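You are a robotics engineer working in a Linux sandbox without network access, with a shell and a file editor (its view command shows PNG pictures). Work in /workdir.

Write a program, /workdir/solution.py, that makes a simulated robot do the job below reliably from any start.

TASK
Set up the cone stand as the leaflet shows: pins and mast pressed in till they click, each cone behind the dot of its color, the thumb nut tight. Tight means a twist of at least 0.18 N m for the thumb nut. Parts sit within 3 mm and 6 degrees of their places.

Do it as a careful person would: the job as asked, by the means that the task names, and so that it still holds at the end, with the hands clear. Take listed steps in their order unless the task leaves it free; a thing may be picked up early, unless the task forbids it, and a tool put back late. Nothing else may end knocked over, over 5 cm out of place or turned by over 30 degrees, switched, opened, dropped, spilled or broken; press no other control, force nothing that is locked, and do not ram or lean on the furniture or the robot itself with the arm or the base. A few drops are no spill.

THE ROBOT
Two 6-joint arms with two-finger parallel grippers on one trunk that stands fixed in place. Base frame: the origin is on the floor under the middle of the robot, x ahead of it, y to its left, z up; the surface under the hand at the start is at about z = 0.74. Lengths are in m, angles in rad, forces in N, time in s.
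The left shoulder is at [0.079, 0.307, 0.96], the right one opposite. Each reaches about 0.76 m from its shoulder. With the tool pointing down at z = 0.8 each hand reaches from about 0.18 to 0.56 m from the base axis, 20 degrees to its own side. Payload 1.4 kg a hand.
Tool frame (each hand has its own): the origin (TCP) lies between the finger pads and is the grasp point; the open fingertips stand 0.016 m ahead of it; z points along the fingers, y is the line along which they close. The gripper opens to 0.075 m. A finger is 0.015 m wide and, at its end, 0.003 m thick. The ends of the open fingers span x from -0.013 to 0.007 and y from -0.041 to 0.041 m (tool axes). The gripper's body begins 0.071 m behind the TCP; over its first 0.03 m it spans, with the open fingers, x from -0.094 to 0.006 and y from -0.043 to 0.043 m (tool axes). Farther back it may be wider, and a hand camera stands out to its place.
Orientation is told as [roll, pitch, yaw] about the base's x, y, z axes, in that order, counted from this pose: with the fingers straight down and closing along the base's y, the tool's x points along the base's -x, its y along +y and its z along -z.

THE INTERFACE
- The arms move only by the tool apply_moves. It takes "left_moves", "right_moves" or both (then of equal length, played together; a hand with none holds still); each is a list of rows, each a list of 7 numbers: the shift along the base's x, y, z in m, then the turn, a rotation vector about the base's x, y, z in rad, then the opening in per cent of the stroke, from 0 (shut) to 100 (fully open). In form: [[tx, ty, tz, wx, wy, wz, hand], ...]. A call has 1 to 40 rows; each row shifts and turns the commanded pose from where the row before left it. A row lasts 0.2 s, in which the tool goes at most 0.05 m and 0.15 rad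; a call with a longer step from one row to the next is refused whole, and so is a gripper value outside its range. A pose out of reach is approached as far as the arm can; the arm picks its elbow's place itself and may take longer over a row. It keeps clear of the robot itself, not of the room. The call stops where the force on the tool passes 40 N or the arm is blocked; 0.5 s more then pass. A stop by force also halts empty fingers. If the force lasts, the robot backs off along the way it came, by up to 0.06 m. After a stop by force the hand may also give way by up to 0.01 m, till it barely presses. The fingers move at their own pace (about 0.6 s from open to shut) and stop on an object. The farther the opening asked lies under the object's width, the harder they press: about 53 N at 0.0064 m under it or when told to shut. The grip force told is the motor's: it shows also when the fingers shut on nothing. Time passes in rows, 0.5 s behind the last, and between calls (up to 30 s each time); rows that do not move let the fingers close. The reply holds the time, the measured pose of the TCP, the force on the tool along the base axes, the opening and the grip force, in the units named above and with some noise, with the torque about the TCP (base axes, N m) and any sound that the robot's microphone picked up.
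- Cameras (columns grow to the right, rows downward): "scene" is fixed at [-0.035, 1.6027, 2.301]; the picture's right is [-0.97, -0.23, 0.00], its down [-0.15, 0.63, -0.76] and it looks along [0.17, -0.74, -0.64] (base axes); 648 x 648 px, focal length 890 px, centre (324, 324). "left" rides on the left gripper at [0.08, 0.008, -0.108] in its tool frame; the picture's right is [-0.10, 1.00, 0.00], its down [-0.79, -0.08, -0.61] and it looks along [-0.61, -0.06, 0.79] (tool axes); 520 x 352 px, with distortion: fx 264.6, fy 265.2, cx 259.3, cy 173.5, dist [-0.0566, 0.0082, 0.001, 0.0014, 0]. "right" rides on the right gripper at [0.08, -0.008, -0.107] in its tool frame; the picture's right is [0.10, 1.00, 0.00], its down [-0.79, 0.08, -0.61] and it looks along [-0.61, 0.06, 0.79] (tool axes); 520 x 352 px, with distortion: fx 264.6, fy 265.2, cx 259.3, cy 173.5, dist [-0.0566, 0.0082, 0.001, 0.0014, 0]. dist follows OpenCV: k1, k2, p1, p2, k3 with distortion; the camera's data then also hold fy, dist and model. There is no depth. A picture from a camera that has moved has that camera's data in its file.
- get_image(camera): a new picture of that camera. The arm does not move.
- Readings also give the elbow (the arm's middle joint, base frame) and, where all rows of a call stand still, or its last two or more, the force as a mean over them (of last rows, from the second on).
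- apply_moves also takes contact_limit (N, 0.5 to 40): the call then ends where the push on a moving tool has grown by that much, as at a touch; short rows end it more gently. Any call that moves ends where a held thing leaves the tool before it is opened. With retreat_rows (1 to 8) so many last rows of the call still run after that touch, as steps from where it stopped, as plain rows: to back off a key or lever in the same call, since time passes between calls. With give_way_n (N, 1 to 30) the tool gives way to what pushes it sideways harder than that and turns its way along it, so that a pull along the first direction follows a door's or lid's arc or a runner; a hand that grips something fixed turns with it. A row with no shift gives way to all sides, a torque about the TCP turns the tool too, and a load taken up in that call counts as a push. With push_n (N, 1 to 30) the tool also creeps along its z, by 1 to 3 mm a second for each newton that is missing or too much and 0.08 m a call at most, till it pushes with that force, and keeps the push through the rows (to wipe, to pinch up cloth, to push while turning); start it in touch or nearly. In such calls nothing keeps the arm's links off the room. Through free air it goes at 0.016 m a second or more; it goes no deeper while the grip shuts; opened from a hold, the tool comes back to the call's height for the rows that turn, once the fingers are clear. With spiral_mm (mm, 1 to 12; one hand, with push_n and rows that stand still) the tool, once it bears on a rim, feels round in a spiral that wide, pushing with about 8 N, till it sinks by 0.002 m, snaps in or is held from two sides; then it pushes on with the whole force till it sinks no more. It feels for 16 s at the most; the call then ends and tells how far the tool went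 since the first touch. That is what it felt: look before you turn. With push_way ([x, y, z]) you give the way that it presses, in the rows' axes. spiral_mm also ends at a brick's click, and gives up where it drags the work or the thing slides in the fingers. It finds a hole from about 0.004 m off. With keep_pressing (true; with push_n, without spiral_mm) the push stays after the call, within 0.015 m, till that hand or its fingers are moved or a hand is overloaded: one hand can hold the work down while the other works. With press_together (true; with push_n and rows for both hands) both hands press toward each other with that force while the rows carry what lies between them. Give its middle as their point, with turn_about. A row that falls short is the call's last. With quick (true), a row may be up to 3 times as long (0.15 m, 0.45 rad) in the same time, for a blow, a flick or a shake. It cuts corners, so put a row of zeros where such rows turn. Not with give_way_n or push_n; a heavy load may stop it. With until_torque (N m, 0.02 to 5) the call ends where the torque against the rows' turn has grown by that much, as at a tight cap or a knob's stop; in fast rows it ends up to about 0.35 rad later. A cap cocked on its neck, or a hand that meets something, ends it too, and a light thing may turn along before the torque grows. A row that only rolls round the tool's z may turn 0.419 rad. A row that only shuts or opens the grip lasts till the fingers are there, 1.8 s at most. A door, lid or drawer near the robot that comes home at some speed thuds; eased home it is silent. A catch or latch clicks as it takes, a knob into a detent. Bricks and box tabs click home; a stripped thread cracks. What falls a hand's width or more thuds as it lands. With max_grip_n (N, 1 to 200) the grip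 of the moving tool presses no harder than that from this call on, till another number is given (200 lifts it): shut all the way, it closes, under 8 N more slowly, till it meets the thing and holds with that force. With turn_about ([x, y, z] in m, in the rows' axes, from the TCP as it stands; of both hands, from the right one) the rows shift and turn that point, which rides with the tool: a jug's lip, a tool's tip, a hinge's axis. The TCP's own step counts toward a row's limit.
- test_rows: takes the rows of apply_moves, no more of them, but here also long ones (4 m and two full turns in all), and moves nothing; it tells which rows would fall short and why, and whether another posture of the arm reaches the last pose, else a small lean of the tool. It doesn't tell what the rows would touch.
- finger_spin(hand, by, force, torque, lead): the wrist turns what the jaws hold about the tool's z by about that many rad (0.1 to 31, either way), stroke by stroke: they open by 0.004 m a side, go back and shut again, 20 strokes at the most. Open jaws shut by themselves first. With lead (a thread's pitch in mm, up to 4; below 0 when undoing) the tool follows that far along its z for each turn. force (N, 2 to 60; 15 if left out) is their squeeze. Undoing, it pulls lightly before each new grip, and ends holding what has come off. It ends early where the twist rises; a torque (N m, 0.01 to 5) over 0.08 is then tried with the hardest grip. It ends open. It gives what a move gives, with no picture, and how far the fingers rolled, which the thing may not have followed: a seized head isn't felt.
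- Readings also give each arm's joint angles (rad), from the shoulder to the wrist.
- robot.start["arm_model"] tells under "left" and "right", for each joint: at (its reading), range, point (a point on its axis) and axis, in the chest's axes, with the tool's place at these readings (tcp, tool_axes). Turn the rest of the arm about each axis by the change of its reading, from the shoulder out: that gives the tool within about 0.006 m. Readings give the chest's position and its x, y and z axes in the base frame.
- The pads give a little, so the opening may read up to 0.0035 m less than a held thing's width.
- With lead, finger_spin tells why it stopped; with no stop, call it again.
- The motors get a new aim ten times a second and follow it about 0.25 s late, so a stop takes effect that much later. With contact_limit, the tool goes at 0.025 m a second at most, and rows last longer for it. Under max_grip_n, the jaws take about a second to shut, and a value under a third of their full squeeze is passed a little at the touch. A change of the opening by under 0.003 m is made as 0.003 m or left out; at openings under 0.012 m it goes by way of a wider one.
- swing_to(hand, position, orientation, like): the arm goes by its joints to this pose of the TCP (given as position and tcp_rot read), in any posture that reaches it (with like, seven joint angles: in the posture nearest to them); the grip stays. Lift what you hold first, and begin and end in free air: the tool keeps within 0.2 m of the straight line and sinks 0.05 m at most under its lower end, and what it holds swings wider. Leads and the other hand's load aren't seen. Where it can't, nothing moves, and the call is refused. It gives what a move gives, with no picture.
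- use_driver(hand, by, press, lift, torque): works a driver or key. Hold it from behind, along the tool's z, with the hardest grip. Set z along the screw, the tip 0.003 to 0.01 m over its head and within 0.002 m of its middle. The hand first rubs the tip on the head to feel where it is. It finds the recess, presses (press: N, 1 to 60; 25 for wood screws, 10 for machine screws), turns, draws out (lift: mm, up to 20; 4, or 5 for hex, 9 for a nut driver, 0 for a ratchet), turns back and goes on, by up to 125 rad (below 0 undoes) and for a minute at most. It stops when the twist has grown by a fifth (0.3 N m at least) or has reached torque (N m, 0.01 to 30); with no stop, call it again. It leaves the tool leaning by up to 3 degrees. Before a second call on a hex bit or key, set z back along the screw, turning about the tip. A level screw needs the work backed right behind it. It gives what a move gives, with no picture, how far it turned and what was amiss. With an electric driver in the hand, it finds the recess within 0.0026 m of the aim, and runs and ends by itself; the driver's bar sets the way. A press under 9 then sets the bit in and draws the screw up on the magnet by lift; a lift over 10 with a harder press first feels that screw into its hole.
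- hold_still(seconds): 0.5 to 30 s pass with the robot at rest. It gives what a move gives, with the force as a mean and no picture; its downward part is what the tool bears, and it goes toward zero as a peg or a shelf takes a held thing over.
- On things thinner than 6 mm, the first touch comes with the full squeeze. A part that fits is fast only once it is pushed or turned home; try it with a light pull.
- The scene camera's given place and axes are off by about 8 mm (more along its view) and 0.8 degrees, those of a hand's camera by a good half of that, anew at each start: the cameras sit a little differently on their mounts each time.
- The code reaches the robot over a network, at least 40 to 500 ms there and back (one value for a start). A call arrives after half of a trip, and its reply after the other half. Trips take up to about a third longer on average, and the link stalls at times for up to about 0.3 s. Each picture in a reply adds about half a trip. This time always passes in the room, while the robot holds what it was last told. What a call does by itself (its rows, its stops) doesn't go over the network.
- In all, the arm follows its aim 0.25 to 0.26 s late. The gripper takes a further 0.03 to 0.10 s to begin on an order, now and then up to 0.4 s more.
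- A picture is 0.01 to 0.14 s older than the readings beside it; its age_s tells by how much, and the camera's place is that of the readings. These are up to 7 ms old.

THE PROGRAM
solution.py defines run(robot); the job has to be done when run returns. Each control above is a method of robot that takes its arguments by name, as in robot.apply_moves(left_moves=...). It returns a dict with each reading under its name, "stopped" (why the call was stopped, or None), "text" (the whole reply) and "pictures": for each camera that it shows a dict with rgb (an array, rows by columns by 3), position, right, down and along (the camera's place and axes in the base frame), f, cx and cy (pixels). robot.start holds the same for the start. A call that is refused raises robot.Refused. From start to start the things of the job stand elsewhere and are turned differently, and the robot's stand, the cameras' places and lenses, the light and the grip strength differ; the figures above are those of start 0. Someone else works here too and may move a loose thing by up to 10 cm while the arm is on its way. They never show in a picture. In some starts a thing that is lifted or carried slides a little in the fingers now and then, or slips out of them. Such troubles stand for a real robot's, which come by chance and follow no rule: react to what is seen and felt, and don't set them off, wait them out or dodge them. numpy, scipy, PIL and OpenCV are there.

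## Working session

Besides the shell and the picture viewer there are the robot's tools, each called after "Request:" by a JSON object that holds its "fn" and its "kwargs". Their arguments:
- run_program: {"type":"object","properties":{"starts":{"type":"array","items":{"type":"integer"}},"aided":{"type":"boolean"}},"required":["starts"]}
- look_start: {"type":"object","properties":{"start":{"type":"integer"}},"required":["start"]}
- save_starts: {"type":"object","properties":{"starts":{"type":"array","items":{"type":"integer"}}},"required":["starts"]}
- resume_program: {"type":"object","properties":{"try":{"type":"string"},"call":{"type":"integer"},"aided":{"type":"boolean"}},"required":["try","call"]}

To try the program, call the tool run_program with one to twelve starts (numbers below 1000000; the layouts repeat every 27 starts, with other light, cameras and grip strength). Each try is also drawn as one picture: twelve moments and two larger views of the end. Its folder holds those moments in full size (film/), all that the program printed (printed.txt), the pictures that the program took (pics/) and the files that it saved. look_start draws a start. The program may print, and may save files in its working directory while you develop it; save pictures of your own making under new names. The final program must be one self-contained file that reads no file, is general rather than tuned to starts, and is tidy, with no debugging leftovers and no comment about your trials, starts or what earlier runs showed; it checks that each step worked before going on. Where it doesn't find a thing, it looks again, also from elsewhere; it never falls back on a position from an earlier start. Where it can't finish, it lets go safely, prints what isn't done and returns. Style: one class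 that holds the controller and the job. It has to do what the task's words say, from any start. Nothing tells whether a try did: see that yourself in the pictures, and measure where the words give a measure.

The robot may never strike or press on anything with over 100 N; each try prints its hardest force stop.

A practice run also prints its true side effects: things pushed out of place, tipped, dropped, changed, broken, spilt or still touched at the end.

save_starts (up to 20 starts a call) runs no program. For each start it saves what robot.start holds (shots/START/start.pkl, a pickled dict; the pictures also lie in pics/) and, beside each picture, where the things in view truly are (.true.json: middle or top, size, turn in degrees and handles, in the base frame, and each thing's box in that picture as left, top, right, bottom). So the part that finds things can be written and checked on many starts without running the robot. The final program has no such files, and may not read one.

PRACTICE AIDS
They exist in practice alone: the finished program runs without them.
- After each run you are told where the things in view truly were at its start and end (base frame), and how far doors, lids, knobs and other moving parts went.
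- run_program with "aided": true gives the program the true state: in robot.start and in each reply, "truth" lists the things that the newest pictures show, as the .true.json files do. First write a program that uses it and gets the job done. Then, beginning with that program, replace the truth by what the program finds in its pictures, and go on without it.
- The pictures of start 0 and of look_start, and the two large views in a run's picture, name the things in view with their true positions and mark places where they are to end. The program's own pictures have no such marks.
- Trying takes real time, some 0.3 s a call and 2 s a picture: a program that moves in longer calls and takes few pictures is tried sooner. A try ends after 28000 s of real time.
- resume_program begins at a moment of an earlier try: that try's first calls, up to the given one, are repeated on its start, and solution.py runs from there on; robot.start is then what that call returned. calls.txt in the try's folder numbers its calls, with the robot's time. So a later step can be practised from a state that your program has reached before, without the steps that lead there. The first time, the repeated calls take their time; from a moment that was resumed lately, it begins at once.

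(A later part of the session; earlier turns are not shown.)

```bash
cd /workdir; cat src/d_ctl.py
```

```text
# ------------------------------------------------------------------------------- controller

TRUNK = [block(shift(0.085), 0.09, 0.48, 0.0, 0.84, 0.905), block(shift(-0.04), 0, 0, 0.07, 0.9, 1.6)]
ROW_SHIFT, ROW_TURN = 0.038, 0.115
SIGHT = np.array([-math.sin(19 * DEG), 0, math.cos(19 * DEG)])   # past the fingers, tool axes
# Views from above as the left hand takes them: x, y, yaw and lean (degrees).
HIGH_VIEWS = [(0.37, 0.12, -15, 20), (0.30, 0.05, -80, 6), (0.30, 0.25, -70, 6), (0.30, 0.44, -65, 6),
              (0.40, 0.30, 0, 24), (0.36, 0.47, 15, 16), (0.30, 0.36, 75, 6), (0.30, 0.17, 60, 6)]
MORE_VIEWS = [(0.28, 0.30, 0, 2), (0.29, 0.10, -30, 3), (0.28, 0.52, 60, 8), (0.42, 0.2, 50, 20),
              (0.42, 0.42, -45, 20), (0.33, 0.0, -10, 14)]
GIVE = 0.35 * MM        # how far the readings sink for each newton that the hand presses with
ORDER = ('pin', 'holder', 'cone', 'mast', 'bar', 'nut')
NEAR_ENOUGH = 0.44      # with the base's middle at this x the arms reach over its mast
PITCH, TIGHT = 1 * MM, 0.26
ATTEMPTS = 6


class ConeStand:
    """Controls both arms and puts the stand together.  A step that fails raises RuntimeError."""

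    def __init__(self, robot):
        self.robot = robot
        self.state = np.zeros(33)     # the errors of both arms, then the base's x, y and yaw
        self.doubt = spread(*ARM_ERRORS, *ARM_ERRORS, 1, 1, 1)
        self.hands = [Record(name=name, side=side, span=slice(15 * k, 15 * k + 15), order=100.0,
                             load=None, mount=None, tied=False, cream=None, lag=JOINT_LAG, sag=np.zeros(6))
                      for k, (name, side) in enumerate((('left', -1), ('right', 1)))]
        self.take_readings(robot.start)
        for hand in self.hands:
            hand.aim = hand.read
            hand.mount = inverse(hand.read) @ self.given_camera(robot.start['pictures'][hand.name])
        self.colours = None           # of the base's dots from left to right, once it is found
        self.base, self.rack = Part('base'), Part('rack')
        self.socket = Part('socket', parent=self.base, seat=pose(SOCKET * (1, 1, 0) + UP * BASE_TOP))
        self.mast = Part('mast', parent=self.rack, seat=RACK_SEATS['mast'][0])
        self.bar, self.nut = Part('bar'), Part('nut')
        self.parts = [self.base, self.socket, self.rack, Part('block', parent=self.rack, seat=self.mast.seat),
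                      *[Part('pin', parent=self.rack, seat=seat) for seat in RACK_SEATS['pin']],
                      self.mast, *[Part('cone', colour) for colour in SPOTS if colour != 'dark'], self.bar,
                      *[Part('holder') for _ in range(4)], self.nut]
        self.ceiling = TABLE + 0.2    # all that is not yet surveyed is taken to be lower than this
        self.bare = self.tray = None  # maps of the ground
        self.clutter = []
        self.clicked, self.pulls = False, 0

    def note(self, *words):
        pass

    # ---- readings and commands

    def take_readings(self, reply):
        for hand in self.hands:
            rotation = Rotation.from_euler('xyz', reply[hand.name + '_tcp_rot']).as_matrix()
            hand.read = pose(reply[hand.name + '_position'], rotation @ FINGERS_DOWN)
            hand.q = np.delete(reply[hand.name + '_joint angles'], 2)
            hand.opening = reply[hand.name + '_opening']
            hand.force = np.array(reply[hand.name + '_ft_force'])
            hand.torque = np.array(reply[hand.name + '_ft_torque'])

    @staticmethod
    def given_camera(picture):
        axes = np.c_[picture['right'], picture['down'], picture['along']]
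        return pose(picture['position'], Rotation.from_matrix(axes).as_matrix())

    def other(self, hand):
        return self.hands[hand is self.hands[0]]

    def tool(self, hand, q=None):
        """The tool's true pose, now or at given joint readings."""
        return true_tool(hand.side, self.state[hand.span], hand.q if q is None else q)

    def joints(self, hand, tool):
        return read_joints(hand.side, self.state[hand.span], tool)

    def joints_for(self, hand, tool):
        q = self.joints(hand, tool)
        if joint_room(q) < 0:
            raise RuntimeError(f'a pose is out of the {hand.name} arm\'s reach')
        return q

    def send(self, hand, path, **options):
        """Commands a row for each set of joint angles, or more where the step would be too long."""
        aims = [hand.aim]
        for q in path:
            step = gap(aims[-1], forward(hand.side, q)[0])
            count = int(max(norm(step[:3]) / 0.049, norm(step[3:]) / 0.148)) + 1
            aims += [aims[-1] @ nudge(step * (k + 1) / count) for k in range(count)]
        rows = [[*(place_of(b) - place_of(a)).tolist(), *turn_of(b @ inverse(a)).tolist(), float(hand.order)]
                for a, b in zip(aims, aims[1:])]
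        for first in range(0, len(rows), 40):
            reply = self.apply(hand, rows[first:first + 40], aims[min(first + 40, len(rows))], **options)
            if reply['stopped'] or reply['short']:
                raise RuntimeError(f'the {hand.name} arm was stopped: {reply["stopped"] or "out of reach"}')

    def apply(self, hand, rows, aim, **options):
        """Plays rows.  After a stop the robot's aim is taken to be where the tool is."""
        reply = dict(self.robot.apply_moves(**{hand.name + '_moves': rows}, **options))
        self.take_readings(reply)
        reply['short'] = 'out of reach' in reply['text']
        self.clicked |= any(word in row for row in reply['text'].split('\n') if row.startswith('heard')
                            for word in ('snap', 'click'))
        hand.aim = hand.read if reply['stopped'] or reply['short'] else aim
        return reply

    def stay(self, hand, rows=1, **options):
        return self.apply(hand, [[0.0] * 6 + [float(hand.order)]] * rows, hand.aim, **options)

    def open_to(self, hand, width):
        hand.order = 100 * min(1.0, width / STROKE)
        self.stay(hand)

    def shut(self, hand, force):
        hand.order = 0.0
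        self.stay(hand, 3, max_grip_n=force)

    def aimed_joints(self, hand):
        q = backward(hand.side, hand.aim)
        return hand.q if q is None else q

    def leg(self, hand, start, end, pace=1.0):
        """Joint angles, one set a row, along a straight line in joint space."""
        frames = [forward(hand.side, q)[0] for q in np.linspace(start, end, 9)]
        steps = np.array([gap(a, b) for a, b in zip(frames, frames[1:])])
        rows = 8 * max(norm(steps[:, :3]).max() / ROW_SHIFT, norm(steps[:, 3:]).max() / ROW_TURN)
        return list(np.linspace(start, end, int(rows / pace) + 2)[1:])

    def straight(self, hand, start, end, step):
        """Joint angles, one set a row, along a straight line of the tool."""
        move, twist = place_of(end) - place_of(start), turn_of(end @ inverse(start))
        count = int(max(norm(move) / step, norm(twist) / (3 * step))) + 1
        return [self.joints_for(hand, pose(place_of(start) + share * move, turn(share * twist) @ start[:3, :3]))
                for share in np.linspace(0, 1, count + 1)[1:]]

    def follow(self, hand, path, pushes=None):
        """Takes the joints along a path, with the command ahead of them by their lag and their sag.

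        Both are learnt in free air.  In touch with something, pushes gives each row's further lead.
        """
        lead, aims = np.clip(self.aimed_joints(hand) - hand.q - hand.sag, -hand.lag, hand.lag), []
        for before, q in zip([hand.q] + path, path):
            lead = np.clip(lead + 8 * (q - before), -hand.lag, hand.lag)
            aims.append(q + lead + hand.sag)
        distance = norm(path[-1] - hand.q)
        self.send(hand, aims if pushes is None else np.add(aims, pushes))
        if pushes is None:
            miss = np.clip(path[-1] - hand.q, -0.03, 0.03) * (abs(lead) == hand.lag)
            hand.sag = hand.sag + (0.7 if distance > 0.4 else 0.5) * miss
            hand.lag = np.clip(hand.lag + 0.1 * miss * np.sign(lead), 0.5 * JOINT_LAG, 1.6 * JOINT_LAG)
        self.check_hold(hand)

    def slide(self, hand, goal, step=0.012):
        """Moves the tool straight to a pose in free air."""
        self.follow(hand, self.straight(hand, self.tool(hand), goal, step))

    def stroke(self, hand, goal):
        """Lifts the tool and lowers it to a pose, every joint from the same side each time."""
        q, top = self.joints_for(hand, goal), shift(z=0.007) @ goal
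        way = self.joints_for(hand, top) - q
        way = np.where(abs(way) > 0.004, np.sign(way), 1) * np.maximum(abs(way), 0.008)
        rise = shift(z=max(0.0, top[2, 3] - self.tool(hand)[2, 3])) @ self.tool(hand)
        self.follow(hand, self.straight(hand, self.tool(hand), rise, 0.006) + self.straight(hand, rise, top, 0.012)[:-1]
                    + [q + share * way for share in (1, 1, 0.6, 0.25, 0)])

    def bear(self, hand, goal, point, forces, wiggle=0.0):
        """Moves toward a pose while a point in the tool's frame pushes with one force a row."""
        path = self.straight(hand, self.tool(hand), goal, 0.006)
        path += path[-1:] * (len(forces) - len(path))
        forces = [forces[0]] * (len(path) - len(forces)) + list(forces)
        self.follow(hand, path, [lead_for(hand.side, path[-1], carry(goal, point), force)
                                 + wiggle * hand.lag * (1, 1, -1, 1, 1, 1) * (-1) ** k * (k < len(path) - 1)
                                 for k, force in enumerate(forces)])

    # ---- paths

    def part_blocks(self, without=()):
        """All parts that are known and not held."""
        return [piece for part in self.parts if part.frame is not None and part.hand is None
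                and part not in without for piece in blocks_of(part)]

    def blocks(self, without=()):
        return TRUNK + self.clutter + self.part_blocks(without)

    def gauge(self, hand, others=None):
        """A function that tells the room round an arm at given joint angles.

        It counts the table, all known things, and the other arm now or at other joint angles.
        """
        other = self.other(hand)
        others = [other.q] if others is None else others
        blocks = np.array(self.blocks() + [floor(self.ceiling)])
        body = np.vstack([self.balls(other, q) for q in others])
        limbs = np.vstack([limb_balls(other.side, q) for q in others])

        def room(q):
            balls = self.balls(hand, q)
            return min(clearance(balls, blocks), apart(balls, body), apart(limb_balls(hand.side, q), limbs))

        return room

    def balls(self, hand, q, opening=None, load=True):
        """Balls that fill the hand, its load and the forearm; the fingers come first."""
        errors = self.state[hand.span]
        flange, places, _ = forward(hand.side, q + joint_errors(errors, q))
        own = hand_balls(hand.opening if opening is None else opening)
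        if load and hand.load is not None:
            own = np.vstack([own, balls_at(hand.load.grip, BALLS[hand.load.kind])])
        arm = np.c_[np.linspace(places[2], places[3], 5), np.full(5, 0.045)]
        return np.vstack([balls_at(flange @ nudge(errors[9:]), own), arm])

    def route(self, hand, goal):
        """Joint-space corners of a path that keeps clear of all known things."""
        start, room_at = hand.q, self.gauge(hand)
        ends = [(self.balls(hand, q), room_at(q)) for q in (start, goal)]

        def travelled(a, b):
            return norm(a[:, :3] - b[:, :3]).max()

        def clear(a, b):
            count = int(travelled(self.balls(hand, a), self.balls(hand, b)) / 0.015) + 2
            for share in sorted(np.linspace(0, 1, count), key=lambda s: abs(s - 0.5)):
                balls = self.balls(hand, a + share * (b - a))
                need = min(0.025, *[room - 0.002 + 0.1 * travelled(balls, end) for end, room in ends])
                if room_at(a + share * (b - a)) < need:
                    return False
            return True

        def ways_out(q):
            tool = self.tool(hand, q)
            outward = unit((place_of(tool) - shoulder(hand.side)) * (1, 1, 0))
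            corners = [self.joints(hand, pose(place_of(tool) + up * UP - back * outward,
                                              turn(lean * np.cross(outward, UP)) @ tool[:3, :3]))
                       for up in (0.04, 0.09, 0.15, 0.22) for back in (-0.06, 0.0, 0.05, 0.12)
                       for lean in (0.0, 0.4)]
            return [q] + [c for c in corners if joint_room(c) > 0.03 and clear(q, c)]

        if clear(start, goal):
            return [goal]
        pairs = [(a, b) for ups in [ways_out(goal)] for a in ways_out(start) for b in ups]
        for a, b in sorted(pairs, key=lambda p: norm(p[0] - start) + norm(p[1] - p[0]) + norm(goal - p[1])):
            if clear(a, b):
                return [q for q in (a, b) if q is not start and q is not goal] + [goal]
        raise RuntimeError(f'no clear path for the {hand.name} arm')

    def travel(self, hand, goal):
        corners = [hand.q] + self.route(hand, self.joints_for(hand, goal))
        path = []
        for a, b in zip(corners, corners[1:]):
            path += self.leg(hand, a, b, 0.85 if hand.load else 1.0) + [b]
        self.follow(hand, path)

    def park(self, hand):
        rest = hand_pose((0.24, -0.45 * hand.side, 1.03), -0.6 * hand.side, 20 * DEG)
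        if norm(place_of(self.tool(hand)) - place_of(rest)) > 0.04:
            self.travel(hand, rest)

    # ---- cameras and calibration

    def look(self, hand):
        """A picture of a hand's camera, with the grippers marked as hiding what is behind them."""
        picture = self.robot.get_image(camera=hand.name)['pictures'][hand.name]
        shot = make_shot(picture, self.tool(hand) @ hand.mount)
        other = self.other(hand)
        shot.hand, shot.q, shot.opening, shot.other = hand, hand.q, hand.opening, (other, other.q, other.opening)
        self.mark_gripper(shot)
        return shot

    def mark_gripper(self, shot):
        shot.camera = self.tool(shot.hand, shot.q) @ shot.hand.mount
        shot.hidden[:] = 0
        for hand, q, opening in ((shot.hand, shot.q, shot.opening), shot.other):
            for piece in gripper_pieces(opening):
                corners = carry(self.tool(hand, q), piece)
                if hand is shot.hand or carry(inverse(shot.camera), corners)[:, 2].min() > 0.03:
                    cover(shot.hidden, shot, corners)

    def tie_camera(self, shot):
        """Finds the open fingers in a picture and so the camera's place on the hand."""
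        hand, outline = shot.hand, finger_outline(shot.hand.side)
        views = [(shot, np.zeros_like(shot.hidden))]
        start = best_shift(views, [self.tool(hand, shot.q)], outline, grid(MM, 0.015, 0.015, 0.015))
        fit = fit_outline(views, outline, start, start, spread(*[0.005] * 3, *[0.006] * 3))
        if fit.share > 0.7:
            hand.mount, hand.tied = inverse(fit.frame) @ shot.camera, True
            self.mark_gripper(shot)

    def put(self, part, frame):
        """Notes where a part is, and with it all that sits in it."""
        part.frame = frame
        if frame is not None:
            part.last = place_of(frame)
        for child in self.parts:
            if child.parent is part:
                self.put(child, None if frame is None else frame @ child.seat)

    def forget(self, part):
        """Notes that a loose part's place is no longer known."""
        if not part.done and part is not self.socket:
            self.put(part, part.frame)
            self.put(part.parent if part.parent is self.rack else part, None)

    def masked(self, shot, subject=None):
        """The shot's mask with the known parts added that may hide the subject (None: any)."""
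        hidden, eye = shot.hidden.copy(), place_of(shot.camera)
        for part in self.parts:
            if part.frame is None or part in (subject, self.base, self.socket):
                continue
            frame = self.tool(part.hand) @ part.grip if part.hand else part.frame
            corners = carry(frame, HULLS[part.kind])
            if subject is not None and not part.hand and part.parent is not subject and (
                    corners[:, 2].max() < subject.frame[2, 3] + 0.008 or part is subject.parent
                    or norm(frame[:2, 3] - eye[:2]) > norm(subject.frame[:2, 3] - eye[:2]) - 0.01):
                continue
            if carry(inverse(shot.camera), corners)[:, 2].min() > 0.01:
                cover(hidden, shot, corners, 3)
        return hidden

    def see_base(self, shot):
        """The base's pose as this picture shows it, or None.  It also improves the calibration."""
        views, fit = [(shot, self.masked(shot))], None
        if self.colours:
            start = best_shift(views, [self.base.frame], base_outline, grid(MM, 0.008, 0.008, 0))
            fit = fit_outline(views, base_outline, start, start, spread(0.004, 0.004, 0.002, 0.006, 0.006, 0.02))
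        if fit is None or fit.share < 0.75 or fit.hits < 60:
            found = find_base(shot, self.colours)
            if found is None:
                return None
            if self.colours is None:
                self.state[30:] = *found.frame[:2, 3], heading(found.frame)
            fit = fit_outline(views, base_outline, found.frame, found.frame, spread(*[0.008] * 3, *[0.03] * 3))
            if fit.share < 0.65 or fit.hits < 60:
                return None
            self.colours = found.colours
        seen = inverse(shot.camera) @ fit.frame
        self.learn(shot, seen, fit.doubt)
        self.mark_gripper(shot)
        pixels = project(shot, carry(shot.camera @ seen, PLAIN))
        plain = in_view(shot, pixels, views[0][1])
        if plain.sum() > 8:
            cream = np.median(sample(shot.smooth, pixels)[plain], 0)
            shot.hand.cream = cream if shot.hand.cream is None else 0.8 * shot.hand.cream + 0.2 * cream
        return shot.camera @ seen

    def learn(self, shot, seen, noise):
        """Kalman update of the arm's errors and the base's place from one sight of the base."""
        hand = shot.hand

        def miss(state):
            camera = true_tool(hand.side, state[hand.span], shot.q) @ hand.mount
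            return gap(seen, inverse(camera) @ shift(*state[30:32], TABLE) @ spin(state[32]))

        lever = transport(inverse(hand.mount @ seen))
        noise = 3 * noise + lever @ spread(*[0.7 * MM] * 3, *[0.003] * 3) @ lever.T
        for drift in (0.1 * MM, 0.05):
            doubt = self.doubt + spread(*[0] * 30, drift, drift, 5 * drift)
            state = self.state
            for _ in range(3):
                off = miss(state)
                slopes = np.array([miss(state + 1e-5 * axis) - off for axis in np.eye(33)]).T / 1e-5
                surprise = off + slopes @ (self.state - state)
                weight = np.linalg.inv(slopes @ doubt @ slopes.T + noise)
                gain = doubt @ slopes.T @ weight
                state = self.state - gain @ surprise
            if surprise @ weight @ surprise < 25:
                self.state, self.doubt = state, doubt - gain @ slopes @ doubt
                break
        self.put(self.base, shift(*self.state[30:32], TABLE) @ spin(self.state[32]))

    def view_poses(self, hand, target, distances, leans, turns, others=None):
        """Clear and reachable tool poses whose camera sees the target past the fingers."""
        room_at, away = self.gauge(hand, others), target - shoulder(hand.side)
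        for distance, lean, angle in itertools.product(distances, leans, turns):
            tool = hand_pose(target, math.atan2(away[1], away[0]) + angle * DEG, lean * DEG)
            tool = tool @ pose(-place_of(hand.mount) - distance * SIGHT)
            q = self.joints(hand, tool)
            if joint_room(q) > 0.06 and room_at(q) > 0.025:
                yield tool

    def high_view(self, hand, x, y, yaw, lean):
        """A picture from above everything; y and yaw are given as for the left hand."""
        self.travel(hand, hand_pose((x, -hand.side * y, 1.0), -hand.side * yaw * DEG, lean * DEG))
        return self.look(hand)

    def seek_base(self, hand):
        """Looks for the base from above; at first this also ties the camera to the open fingers."""
        self.park(self.other(hand))
        for view in ((0.34, 0.1, -20, 12), (0.28, 0.1, -20, 2), (0.37, 0.1, -20, 24), (0.35, 0.0, -20, 16),
                     (0.27, 0.0, -10, 8), (0.3, 0.2, -45, 10)):
            shot = self.high_view(hand, *view)
            if not hand.tied:
                self.tie_camera(shot)
            if hand.tied and self.see_base(shot) is not None:
                return
        raise RuntimeError(f'the {hand.name} camera does not find the base')

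    def calibrate(self, hand, distances, count):
        """Looks at the base from several sides, and returns the shots."""
        views = [(tool, self.joints(hand, tool)) for tool in self.view_poses(
            hand, carry(self.base.frame, (-0.01, 0, BASE_TOP)), distances, (-5, 8, 20, 32), range(-60, 61, 20))]
        shots, used = [], []
        while views and len(shots) < count and len(used) < 2 * count:
            used.append(hand.q)
            self.travel(hand, max(views, key=lambda view: norm(np.array(used) - view[1]).min())[0])
            shot = self.look(hand)
            if self.see_base(shot) is not None:
                shots.append(shot)
        return shots
```

```bash
cd /workdir; cat src/e_see.py src/f_plan.py
```

```text
    # ---- finding the parts

    def survey(self):
        """Calibrates both arms, maps the ground and finds all parts."""
        for hand in self.hands:
            self.slide(hand, shift(z=1.01 - self.tool(hand)[2, 3]) @ self.tool(hand), 0.03)
        shots = []
        for hand in self.hands:
            self.seek_base(hand)
            shots += self.calibrate(hand, (0.36, 0.42, 0.48), 3)
            for view in HIGH_VIEWS:
                shots.append(self.high_view(hand, *view))
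                self.see_base(shots[-1])
        self.study(shots)
        self.find_lost()
        self.ceiling = TRAY
        for hand in self.hands[::-1]:
            self.park(self.other(hand))
            self.calibrate(hand, (0.2, 0.25), 3)

    def study(self, shots):
        for shot in shots:
            self.mark_gripper(shot)
        for part in self.lost():
            self.identify(part, shots)
        self.bare, self.tray = ground_map([(shot, self.masked(shot)) for shot in shots])
        self.clutter = clutter_blocks(self.bare | self.tray, self.base.frame[0, 3] + 0.12)

    def lost(self):
        return [part for part in self.parts if part.frame is None and part.parent is None]

    def find_lost(self):
        """Looks from above for the parts whose places are not known, nearest views first."""
        if not self.lost():
            return
        near, shots = self.lost()[0].last, []

        def distance(hand, view):
            x, y, yaw, lean = view
            ahead = 0.35 * math.tan((lean + 19) * DEG) - 0.1
            return math.hypot(x + ahead * math.cos(yaw * DEG) - near[0],
                              y + ahead * math.sin(yaw * DEG) + hand.side * near[1])

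        for hand, view in sorted(itertools.product(self.hands, HIGH_VIEWS + MORE_VIEWS),
                                 key=lambda pair: distance(*pair))[:16]:
            self.park(self.other(hand))
            shots.append(self.high_view(hand, *view))
            if len(shots) % 2 == 0:
                for part in self.lost():
                    self.identify(part, shots[-6:])
                if not self.lost():
                    return
        raise RuntimeError(f'the {self.lost()[0].kind} is not found')

    def identify(self, part, shots):
        """Searches the whole table in some shots for a lost part."""
        views, best, last = [(shot, self.masked(shot)) for shot in shots], None, part.last
        for frame in likely_places(views, part.kind, part.colour or SECTIONS[part.kind][0], 4):
            part.frame = frame
            fit = self.fit_resting(part, shots, 0.012)
            if fit is not None and (best is None or fit.share > best.share):
                best = fit
                if fit.share > 0.75:
                    break
        part.frame, part.last = None, last
        if best is not None and best.share > 0.5:
            self.put(part, best.frame)

    def fit_resting(self, part, shots, reach):
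        """Fits a part that is not held in its three best shots; None if none shows enough of it."""
        outline = outline_of(part)
        views = [(shot, self.masked(shot, part)) for shot in shots]
        sights = [sight_of(*view, outline, part.frame) for view in views]
        views = [views[k] for k in np.argsort(sights)[-3:] if sights[k] > max(12, 0.3 * max(sights))]
        if not views:
            return None
        tilt = 0.15 if part.parent is None and part.kind in ('holder', 'bar', 'nut') else 0.015
        middle = shift(z=SHAPES[part.kind][-1][-1] * MM / 2)
        starts = [part.frame @ middle @ pose(rotation=turn((0, roll, 0))) @ inverse(middle)
                  for roll in ((0, -0.4, 0.4) if part.kind == 'bar' and part.parent is None else (0,))]
        offsets = grid(max(0.7 * MM, reach / 10), reach, reach, 0)
        doubt = spread(0.005, 0.005, 0.003, tilt, tilt, 0.06)
        return max((fuse([match(view, outline, start, offsets, doubt) for view in views]) for start in starts),
                   key=lambda fit: fit.share)

    def relocate(self, part, shot, reach):
        """Refits a part near where it was, and tells whether it is there."""
        fit = self.fit_resting(part, [shot], reach)
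        if fit is None or fit.share < 0.45:
            return False
        if part.parent is self.rack:
            part.seat = inverse(part.parent.frame) @ fit.frame
        self.put(part, fit.frame)
        return True

    def check_surroundings(self, shot):
        """Raises if a loose part that should show in a shot has been moved."""
        moved = []
        for part in self.parts:
            if part.kind not in SECTIONS or part.frame is None or part.parent or part.hand:
                continue
            if not 0.03 < carry(inverse(shot.camera), place_of(part.frame))[2] < 0.35:
                continue
            _, pixels, normals, _ = trace(shot, part.frame, outline_of(part))
            pixels = pixels - 5 * normals
            seen = in_view(shot, pixels, self.masked(shot, part))
            if seen.sum() > 25 and seen.mean() > 0.4:
                tinted = sample(tint_mask(shot, part.colour or SECTIONS[part.kind][0]), pixels)[seen].mean()
                if tinted < 0.35 and not self.relocate(part, shot, 0.012):
                    moved.append(part)
        for part in moved:
            self.forget(part)
        if moved:
            raise RuntimeError(f'the {moved[0].kind} has been moved')

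    # ---- measuring a held part

    def fit_held(self, part, own, views, outline):
        """Fits a held part in its own hand's shot, then in the other hand's views.

        If it does not show where it was held, it is sought as having slid or turned in the fingers.
        """
        tool, lever = own.camera @ inverse(part.hand.mount), transport(inverse(part.hold))
        roll, pitch = (0.01, 0.03) if part.kind in ('pin', 'mast') else (0.04, 0.05)
        doubt = lever @ spread(0.002, 0.001, 0.003, roll, pitch, roll) @ lever.T
        slack = spread(*[0.7 * MM if own.anchored else 2 * MM] * 3, *[0.004] * 3)

        def settle(start):
            fit = fit_outline([(own, own.hidden)], outline, start, start, doubt, (5, 4, 3, 2, 2))
            fit.shares = [fit.share]
            if views:
                joint = fit_outline(views, outline, fit.frame, fit.frame, 3 * fit.doubt + slack, (5, 4, 3, 2, 2))
                if joint.hits > 8:
                    fit.frame = joint.frame
                fit.shares.append(joint.share)
            return fit

        fit = settle(tool @ part.hold)
        if min(fit.shares) < 0.85:
            frames = [tool @ pose(rotation=turn((0, angle * DEG, 0))) @ part.hold for angle in range(-24, 25, 2)]
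            axis = fit.frame[:3, 2]
            offsets = grid(MM, 0.006, 0.012) @ np.array([np.cross(tool[:3, 1], axis), 1.5 * axis])
            wide = settle(best_shift([(own, own.hidden)] + views, frames, outline, offsets))
            self.note('   wide', np.round(fit.shares, 2).tolist(), np.round(wide.shares, 2).tolist(), gap(fit.frame, wide.frame) * ((1000,) * 3 + (57,) * 3))
            if np.mean(wide.shares) > np.mean(fit.shares) + 0.1:
                fit, part.hold, part.sightings = wide, inverse(tool) @ wide.frame, 0
        if views and min(fit.shares) > 0.65:
            step = gap(tool @ part.hold, fit.frame)
            part.sightings = min(3, 1 + part.sightings * (norm(step[:3]) < 2.5 * MM and norm(step[3:]) < 2.5 * DEG))
            part.hold = part.hold @ nudge(step / part.sightings)
            if own.anchored:
                fit.frame = tool @ part.hold
        return fit

    def anchor(self, shots, reference):
        """Shifts each shot's camera so that the reference shows just where it is believed to be."""
        sights = [(self.see_base(shot), shot.camera) for shot in shots]
        for shot in shots:
            self.mark_gripper(shot)
        if reference is not self.base:
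            fit = self.fit_resting(reference, shots, 0.005)
            if fit is not None and fit.share > 0.5:
                reference.seat = inverse(reference.parent.frame) @ fit.frame
                self.put(reference, fit.frame)
            fits = [fit_outline([(shot, self.masked(shot, reference))], outline_of(reference), reference.frame,
                                reference.frame, spread(*[0.002] * 3, *[0.005] * 3)) for shot in shots]
            sights = [(fit.frame if fit.share > 0.5 and fit.hits > 30 else None, shot.camera)
                      for fit, shot in zip(fits, shots)]
        for shot, (seen, camera) in zip(shots, sights):
            shot.anchored = seen is not None
            if shot.anchored:
                shot.camera = reference.frame @ inverse(seen) @ camera

    def measure(self, part, place=None, lookouts=()):
        """Measures a held part against its place, with its own camera and the other from lookouts."""
        hand, witness, shots, sunk = part.hand, self.other(part.hand), [], -1
        for lookout in sorted(lookouts, key=lambda tool: norm(gap(self.tool(witness), tool))):
            if norm(gap(self.tool(witness), lookout)[:3]) > 0.02:
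                self.travel(witness, lookout)
            shots.append(self.look(witness))
        self.check_hold(hand)
        own = self.look(hand)
        own.anchored = False
        if place is not None and place.parent is not None:
            self.anchor(shots + [own], place.parent)
            if shots and not any(shot.anchored for shot in shots + [own]):
                raise RuntimeError(f'the {place.parent.kind} does not show where it was')
            if part.kind in RACK_SEATS:
                sunk = place.entry - self.height(part, place)
        part.frame = self.tool(hand) @ part.grip
        views = [(shot, self.masked(shot, part)) for shot in shots if shot.anchored]
        fit = self.fit_held(part, own, views, outline_of(part, sunk))
        self.note('measure', part.kind, [int(s.anchored) for s in shots + [own]], np.round(fit.shares, 2).tolist(), 'grip', gap(part.frame, fit.frame) * ((1000,) * 3 + (57,) * 3))
        if max(fit.shares) < 0.4:
            raise RuntimeError(f'the {part.kind} does not show in the fingers')
        part.frame, part.grip = fit.frame, inverse(self.tool(hand)) @ fit.frame

    def lookouts(self, part, place, seated):
        """Poses for the other hand from which its camera sees a held part meet its place."""
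        if not place.lookouts:
            return []
        hand, witness = part.hand, self.other(part.hand)
        target = carry(place_frame(place), UP * place.entry)
        hover = self.joints_for(hand, shift(z=place.entry + 3 * MM) @ seated)
        arm = [hand.q, hover] + [self.joints_for(hand, tool) for tool in (seated, seated @ shift(z=-0.05))]
        blocks = self.part_blocks([self.base, self.socket, place.parent])
        balls, options = self.balls(hand, hover, load=False), []
        for tool in self.view_poses(witness, target, (0.19, 0.23, 0.27, 0.32, 0.38), (5, 17, 28, 38, 46),
                                    range(-90, 91, 10), arm):
            way = place_of(tool @ witness.mount) - target
            ray = np.c_[target + np.linspace(0.06, 0.8, 30)[:, None] * way, np.zeros(30)]
            if min(clearance(ray, blocks), apart(ray, balls)) > 0.004:
                options.append((tool, unit(way), norm(way)))
        own = [unit(carry(self.tool(hand, hover), place_of(hand.mount)) - target)] * (place.lookouts == 1)
        best = max(itertools.combinations(options, min(place.lookouts, len(options))), key=lambda chosen: (
            min([0.8] + [norm(np.cross(a, b)) for a, b in itertools.combinations(own + [o[1] for o in chosen], 2)])
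            - sum(option[2] + 0.3 * option[1][2] for option in chosen)))
        return [option[0] for option in best]

    # ---- planning a grasp

    def grasp_pose(self, part, way):
        """The tool's pose for taking a part.

        A way gives the hand's azimuth in the part's frame, its lean, its roll, and the share of the
        part's tilt that it follows.
        """
        spec, tipped = GRIPS[part.kind], np.cross(UP, part.frame[:3, 2])
        level = turn(-unit(tipped) * tilt_of(part.frame) * (1 - way.follow * (tilt_of(part.frame) > 5 * DEG)))
        frame = pose(carry(part.frame, UP * spec.height), level @ part.frame[:3, :3])
        tool = (frame @ spin(way.azimuth) @ pose(rotation=turn((way.roll, 0, 0)))
                @ hand_pose((0, 0, 0), 0, way.lean) @ shift(z=-spec.ahead))
        tips = balls_at(tool, hand_balls(spec.wide)[:FINGER_BALLS])
        return pose(frame[:3, 2] * max(0.0, TABLE + 2 * MM - (tips[:, 2] - tips[:, 3]).min())) @ tool

    def ease(self, hand, tools, opening, others, own, least=0.15):
        """Up to 1: how much room the joints and the hand have at all of some poses; 0 if too little.

        Only the gripper's body has to keep clear of the blocks called own.
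        """
        poses = []
        for tool in tools:
            poses.append(self.joints(hand, tool))
            if joint_room(poses[-1]) < 0.25 * least:
                return 0.0
        worst = 1.0
        for q in poses:
            balls = self.balls(hand, q, opening, False)
            worst = min(worst, joint_room(q) / 0.2, clearance(balls, others) / 0.015,
                        clearance(balls[FINGER_BALLS:], own) / 0.015)
            if worst < least:
                return 0.0
        return worst * (1 - 0.04 * abs(poses[0][5]) - 0.1 * abs(poses[0][4] - math.pi / 2))

    def surroundings(self, part, place=None):
        """The blocks of other things, and those of a part and of what it sits in or goes into."""
        parent = part.parent if place is None else place.parent
        spot = (part.frame if place is None else place_frame(place))[:2, 3]
        near = [p for p in self.parts if p is part or p.frame is not None and parent is not None and (
            p is self.base is parent or p.kind != 'rack' and norm(p.frame[:2, 3] - spot) < 0.01)]
        own = [piece for p in near if p is not part or place is None for piece in blocks_of(p)]
        return np.array(self.blocks(near)), np.array([floor(TRAY - 0.004)] + own)

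    def taking(self, hand, part, way, others, own, least=0.15):
        spec, tool = GRIPS[part.kind], self.grasp_pose(part, way)
        tools = [tool, shift(z=spec.lift) @ tool, tool @ shift(z=-0.045), tool @ shift(z=-0.09)]
        return self.ease(hand, tools, spec.wide, others, own, least)

    def takings(self, part):
        """For each hand's name and lean: the ease of the best way to take a part, and that way."""
        spec, blocks, found = GRIPS[part.kind], self.surroundings(part), {}
        fits = [(1, 0)] + [(0.5, 0), (0, 0)] * (tilt_of(part.frame) > 5 * DEG)
        fits += [(1, roll) for roll in (-9, 9, -17, 17) if part.parent is None]
        for hand, lean in itertools.product(self.hands, spec.leans):
            best = 0.0, None
            for follow, roll in fits:
                worth = 1 - (abs(roll) + (1 - follow) * tilt_of(part.frame) / DEG) / 30
                for azimuth in spec.azimuths if worth > best[0] else ():
                    way = Record(azimuth=azimuth * DEG, lean=lean * DEG, follow=follow, roll=roll * DEG)
                    best = max(best, (worth * self.taking(hand, part, way, *blocks), way), key=lambda pair: pair[0])
            found[hand.name, lean] = best
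        return found

    def settings(self, hand, part, grip, place):
        """The ease of setting a part down at a place, for each turn about the place's z."""
        spec, blocks, eases = GRIPS[part.kind], self.surroundings(part, place), {}
        for angle in spec.turns:
            tool = place_frame(place) @ spin(angle * DEG) @ inverse(grip)
            tools = [tool, shift(z=place.entry + HOVER) @ tool, tool @ shift(z=-0.05)]
            eases[angle] = self.ease(hand, tools, spec.width + 0.014, *blocks)
        return eases

    @staticmethod
    def widest_stroke(eases):
        """The longest run of turns (degrees, lowest and highest) that are all easy."""
        runs = [list(run) for easy, run in itertools.groupby(range(-360, 360, 15), lambda a: eases[a % 360] > 0.35)
                if easy]
        longest = max(runs, key=len, default=[0])
        return longest[0], longest[-1]

    def leavings(self, part, place):
        """For each hand's name and lean: the ease of the best way to set a part down at a place."""
        spec, found = GRIPS[part.kind], {}
        for hand, lean in itertools.product(self.hands, spec.leans):
            tool = hand_pose(UP * spec.height, spec.azimuths[0] * DEG, lean * DEG) @ shift(z=-spec.ahead)
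            eases = self.settings(hand, part, inverse(tool), place)
            if part is self.nut and place.parent:
                low, high = self.widest_stroke(eases)
                found[hand.name, lean] = min(1.0, (high - low) / 165) * (high - low >= 30)
            else:
                found[hand.name, lean] = max(eases.values())
        return found

    def pair_up(self, part, place, takings, leavings):
        """The best plan that takes a part to a place; its ease is 0 if there is none."""
        def ease(key):
            return min(takings[key][0], leavings[key]) * (1 - 0.012 * abs(key[1] - GRIPS[part.kind].leans[0]))

        key = max(takings, key=ease)
        return Record(part=part, place=place, hand=self.hands[key[0] == 'right'], way=takings[key][1], ease=ease(key))

    def next_plan(self, parts, places):
        """Shares places out among parts and chooses what to do first: far places before near ones."""
        takings = [self.takings(part) for part in parts]
        leavings = [self.leavings(parts[0], place) for place in places]
        table = [[self.pair_up(part, place, taking, leaving) for place, leaving in zip(places, leavings)]
                 for part, taking in zip(parts, takings)]
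        choices = [[row[k] for row, k in zip(table, order)] for order in itertools.permutations(range(len(places)))]
        plans = max((plans for plans in choices if all(p.part.colour == p.place.colour for p in plans)),
                    key=lambda plans: sum(math.log(plan.ease + 0.01) for plan in plans))
        return max(plans, key=lambda plan: (
            min(plan.ease, 0.4), round(norm(place_of(place_frame(plan.place)) - shoulder(plan.hand.side)), 2),
            plan.ease))

    def spare_places(self, part, keep_out=()):
        """Places on free, level ground where a part can be set down, the best first."""
        half_x, half_y, radius = np.array(SHAPES[part.kind][0][:3]) * MM
        reach = [int(size / CELL) * 2 + 1 for size in (half_x + radius + 0.008, 0.8 * half_y + radius + 0.008)]
        blocks, spots = np.array(self.clutter + self.part_blocks([part]) + list(keep_out)), []
        for ground, height in ((self.bare, TABLE), (self.tray, TRAY)):
            level = cv2.erode(np.uint8(ground), np.ones(reach, np.uint8))[::3, ::3] > 0
            for x, y in CELLS[::3, ::3][level]:
                away = math.hypot(x - 0.06, abs(y) - 0.3)
                if 0.24 < away < 0.55:
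                    room = clearance(balls_at(shift(x, y, height), BALLS[part.kind]), blocks)
                    if room > 0.012:
                        spots.append((abs(away - 0.36) + 0.25 * abs(y) + 0.2 * norm(part.frame[:2, 3] - (x, y))
                                      - 4 * min(room, 0.045), x, y, height))
        chosen = []
        for _, *spot in sorted(spots):
            if len(chosen) < 20 and all(norm(np.subtract(spot, other)) > 0.045 for other in chosen):
                chosen.append(spot)
        return [new_place(None, shift(*spot)) for spot in chosen]

    def spare_place(self, part):
        """Where a held part can be put down for now."""
        for place in self.spare_places(part):
            if max(self.settings(part.hand, part, part.grip, place).values()) > 0:
                return place
        raise RuntimeError(f'there is no place to put the {part.kind} down')

    def spare_plan(self, part, places, keep_out=()):
        """A plan that sets a part down on the ground, from where it can reach one of its places."""
        takings, onward = self.takings(part), [self.leavings(part, place) for place in places]
        origin, best = part.frame, None
        for place in self.spare_places(part, keep_out) if part.kind not in RACK_SEATS else ():
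            plan = self.pair_up(part, place, takings, self.leavings(part, place))
            if plan.ease > (best.ease if best else 0) and places:
                part.frame = place.seat
                again = self.takings(part)
                plan.ease = min(plan.ease, max(self.pair_up(part, None, again, leaving).ease for leaving in onward))
                part.frame = origin
            if best is None or plan.ease > best.ease:
                best = plan
            if best.ease > 0.55:
                break
        if best is None or best.ease == 0:
            raise RuntimeError(f'there is no way to move the {part.kind}')
        return best
```

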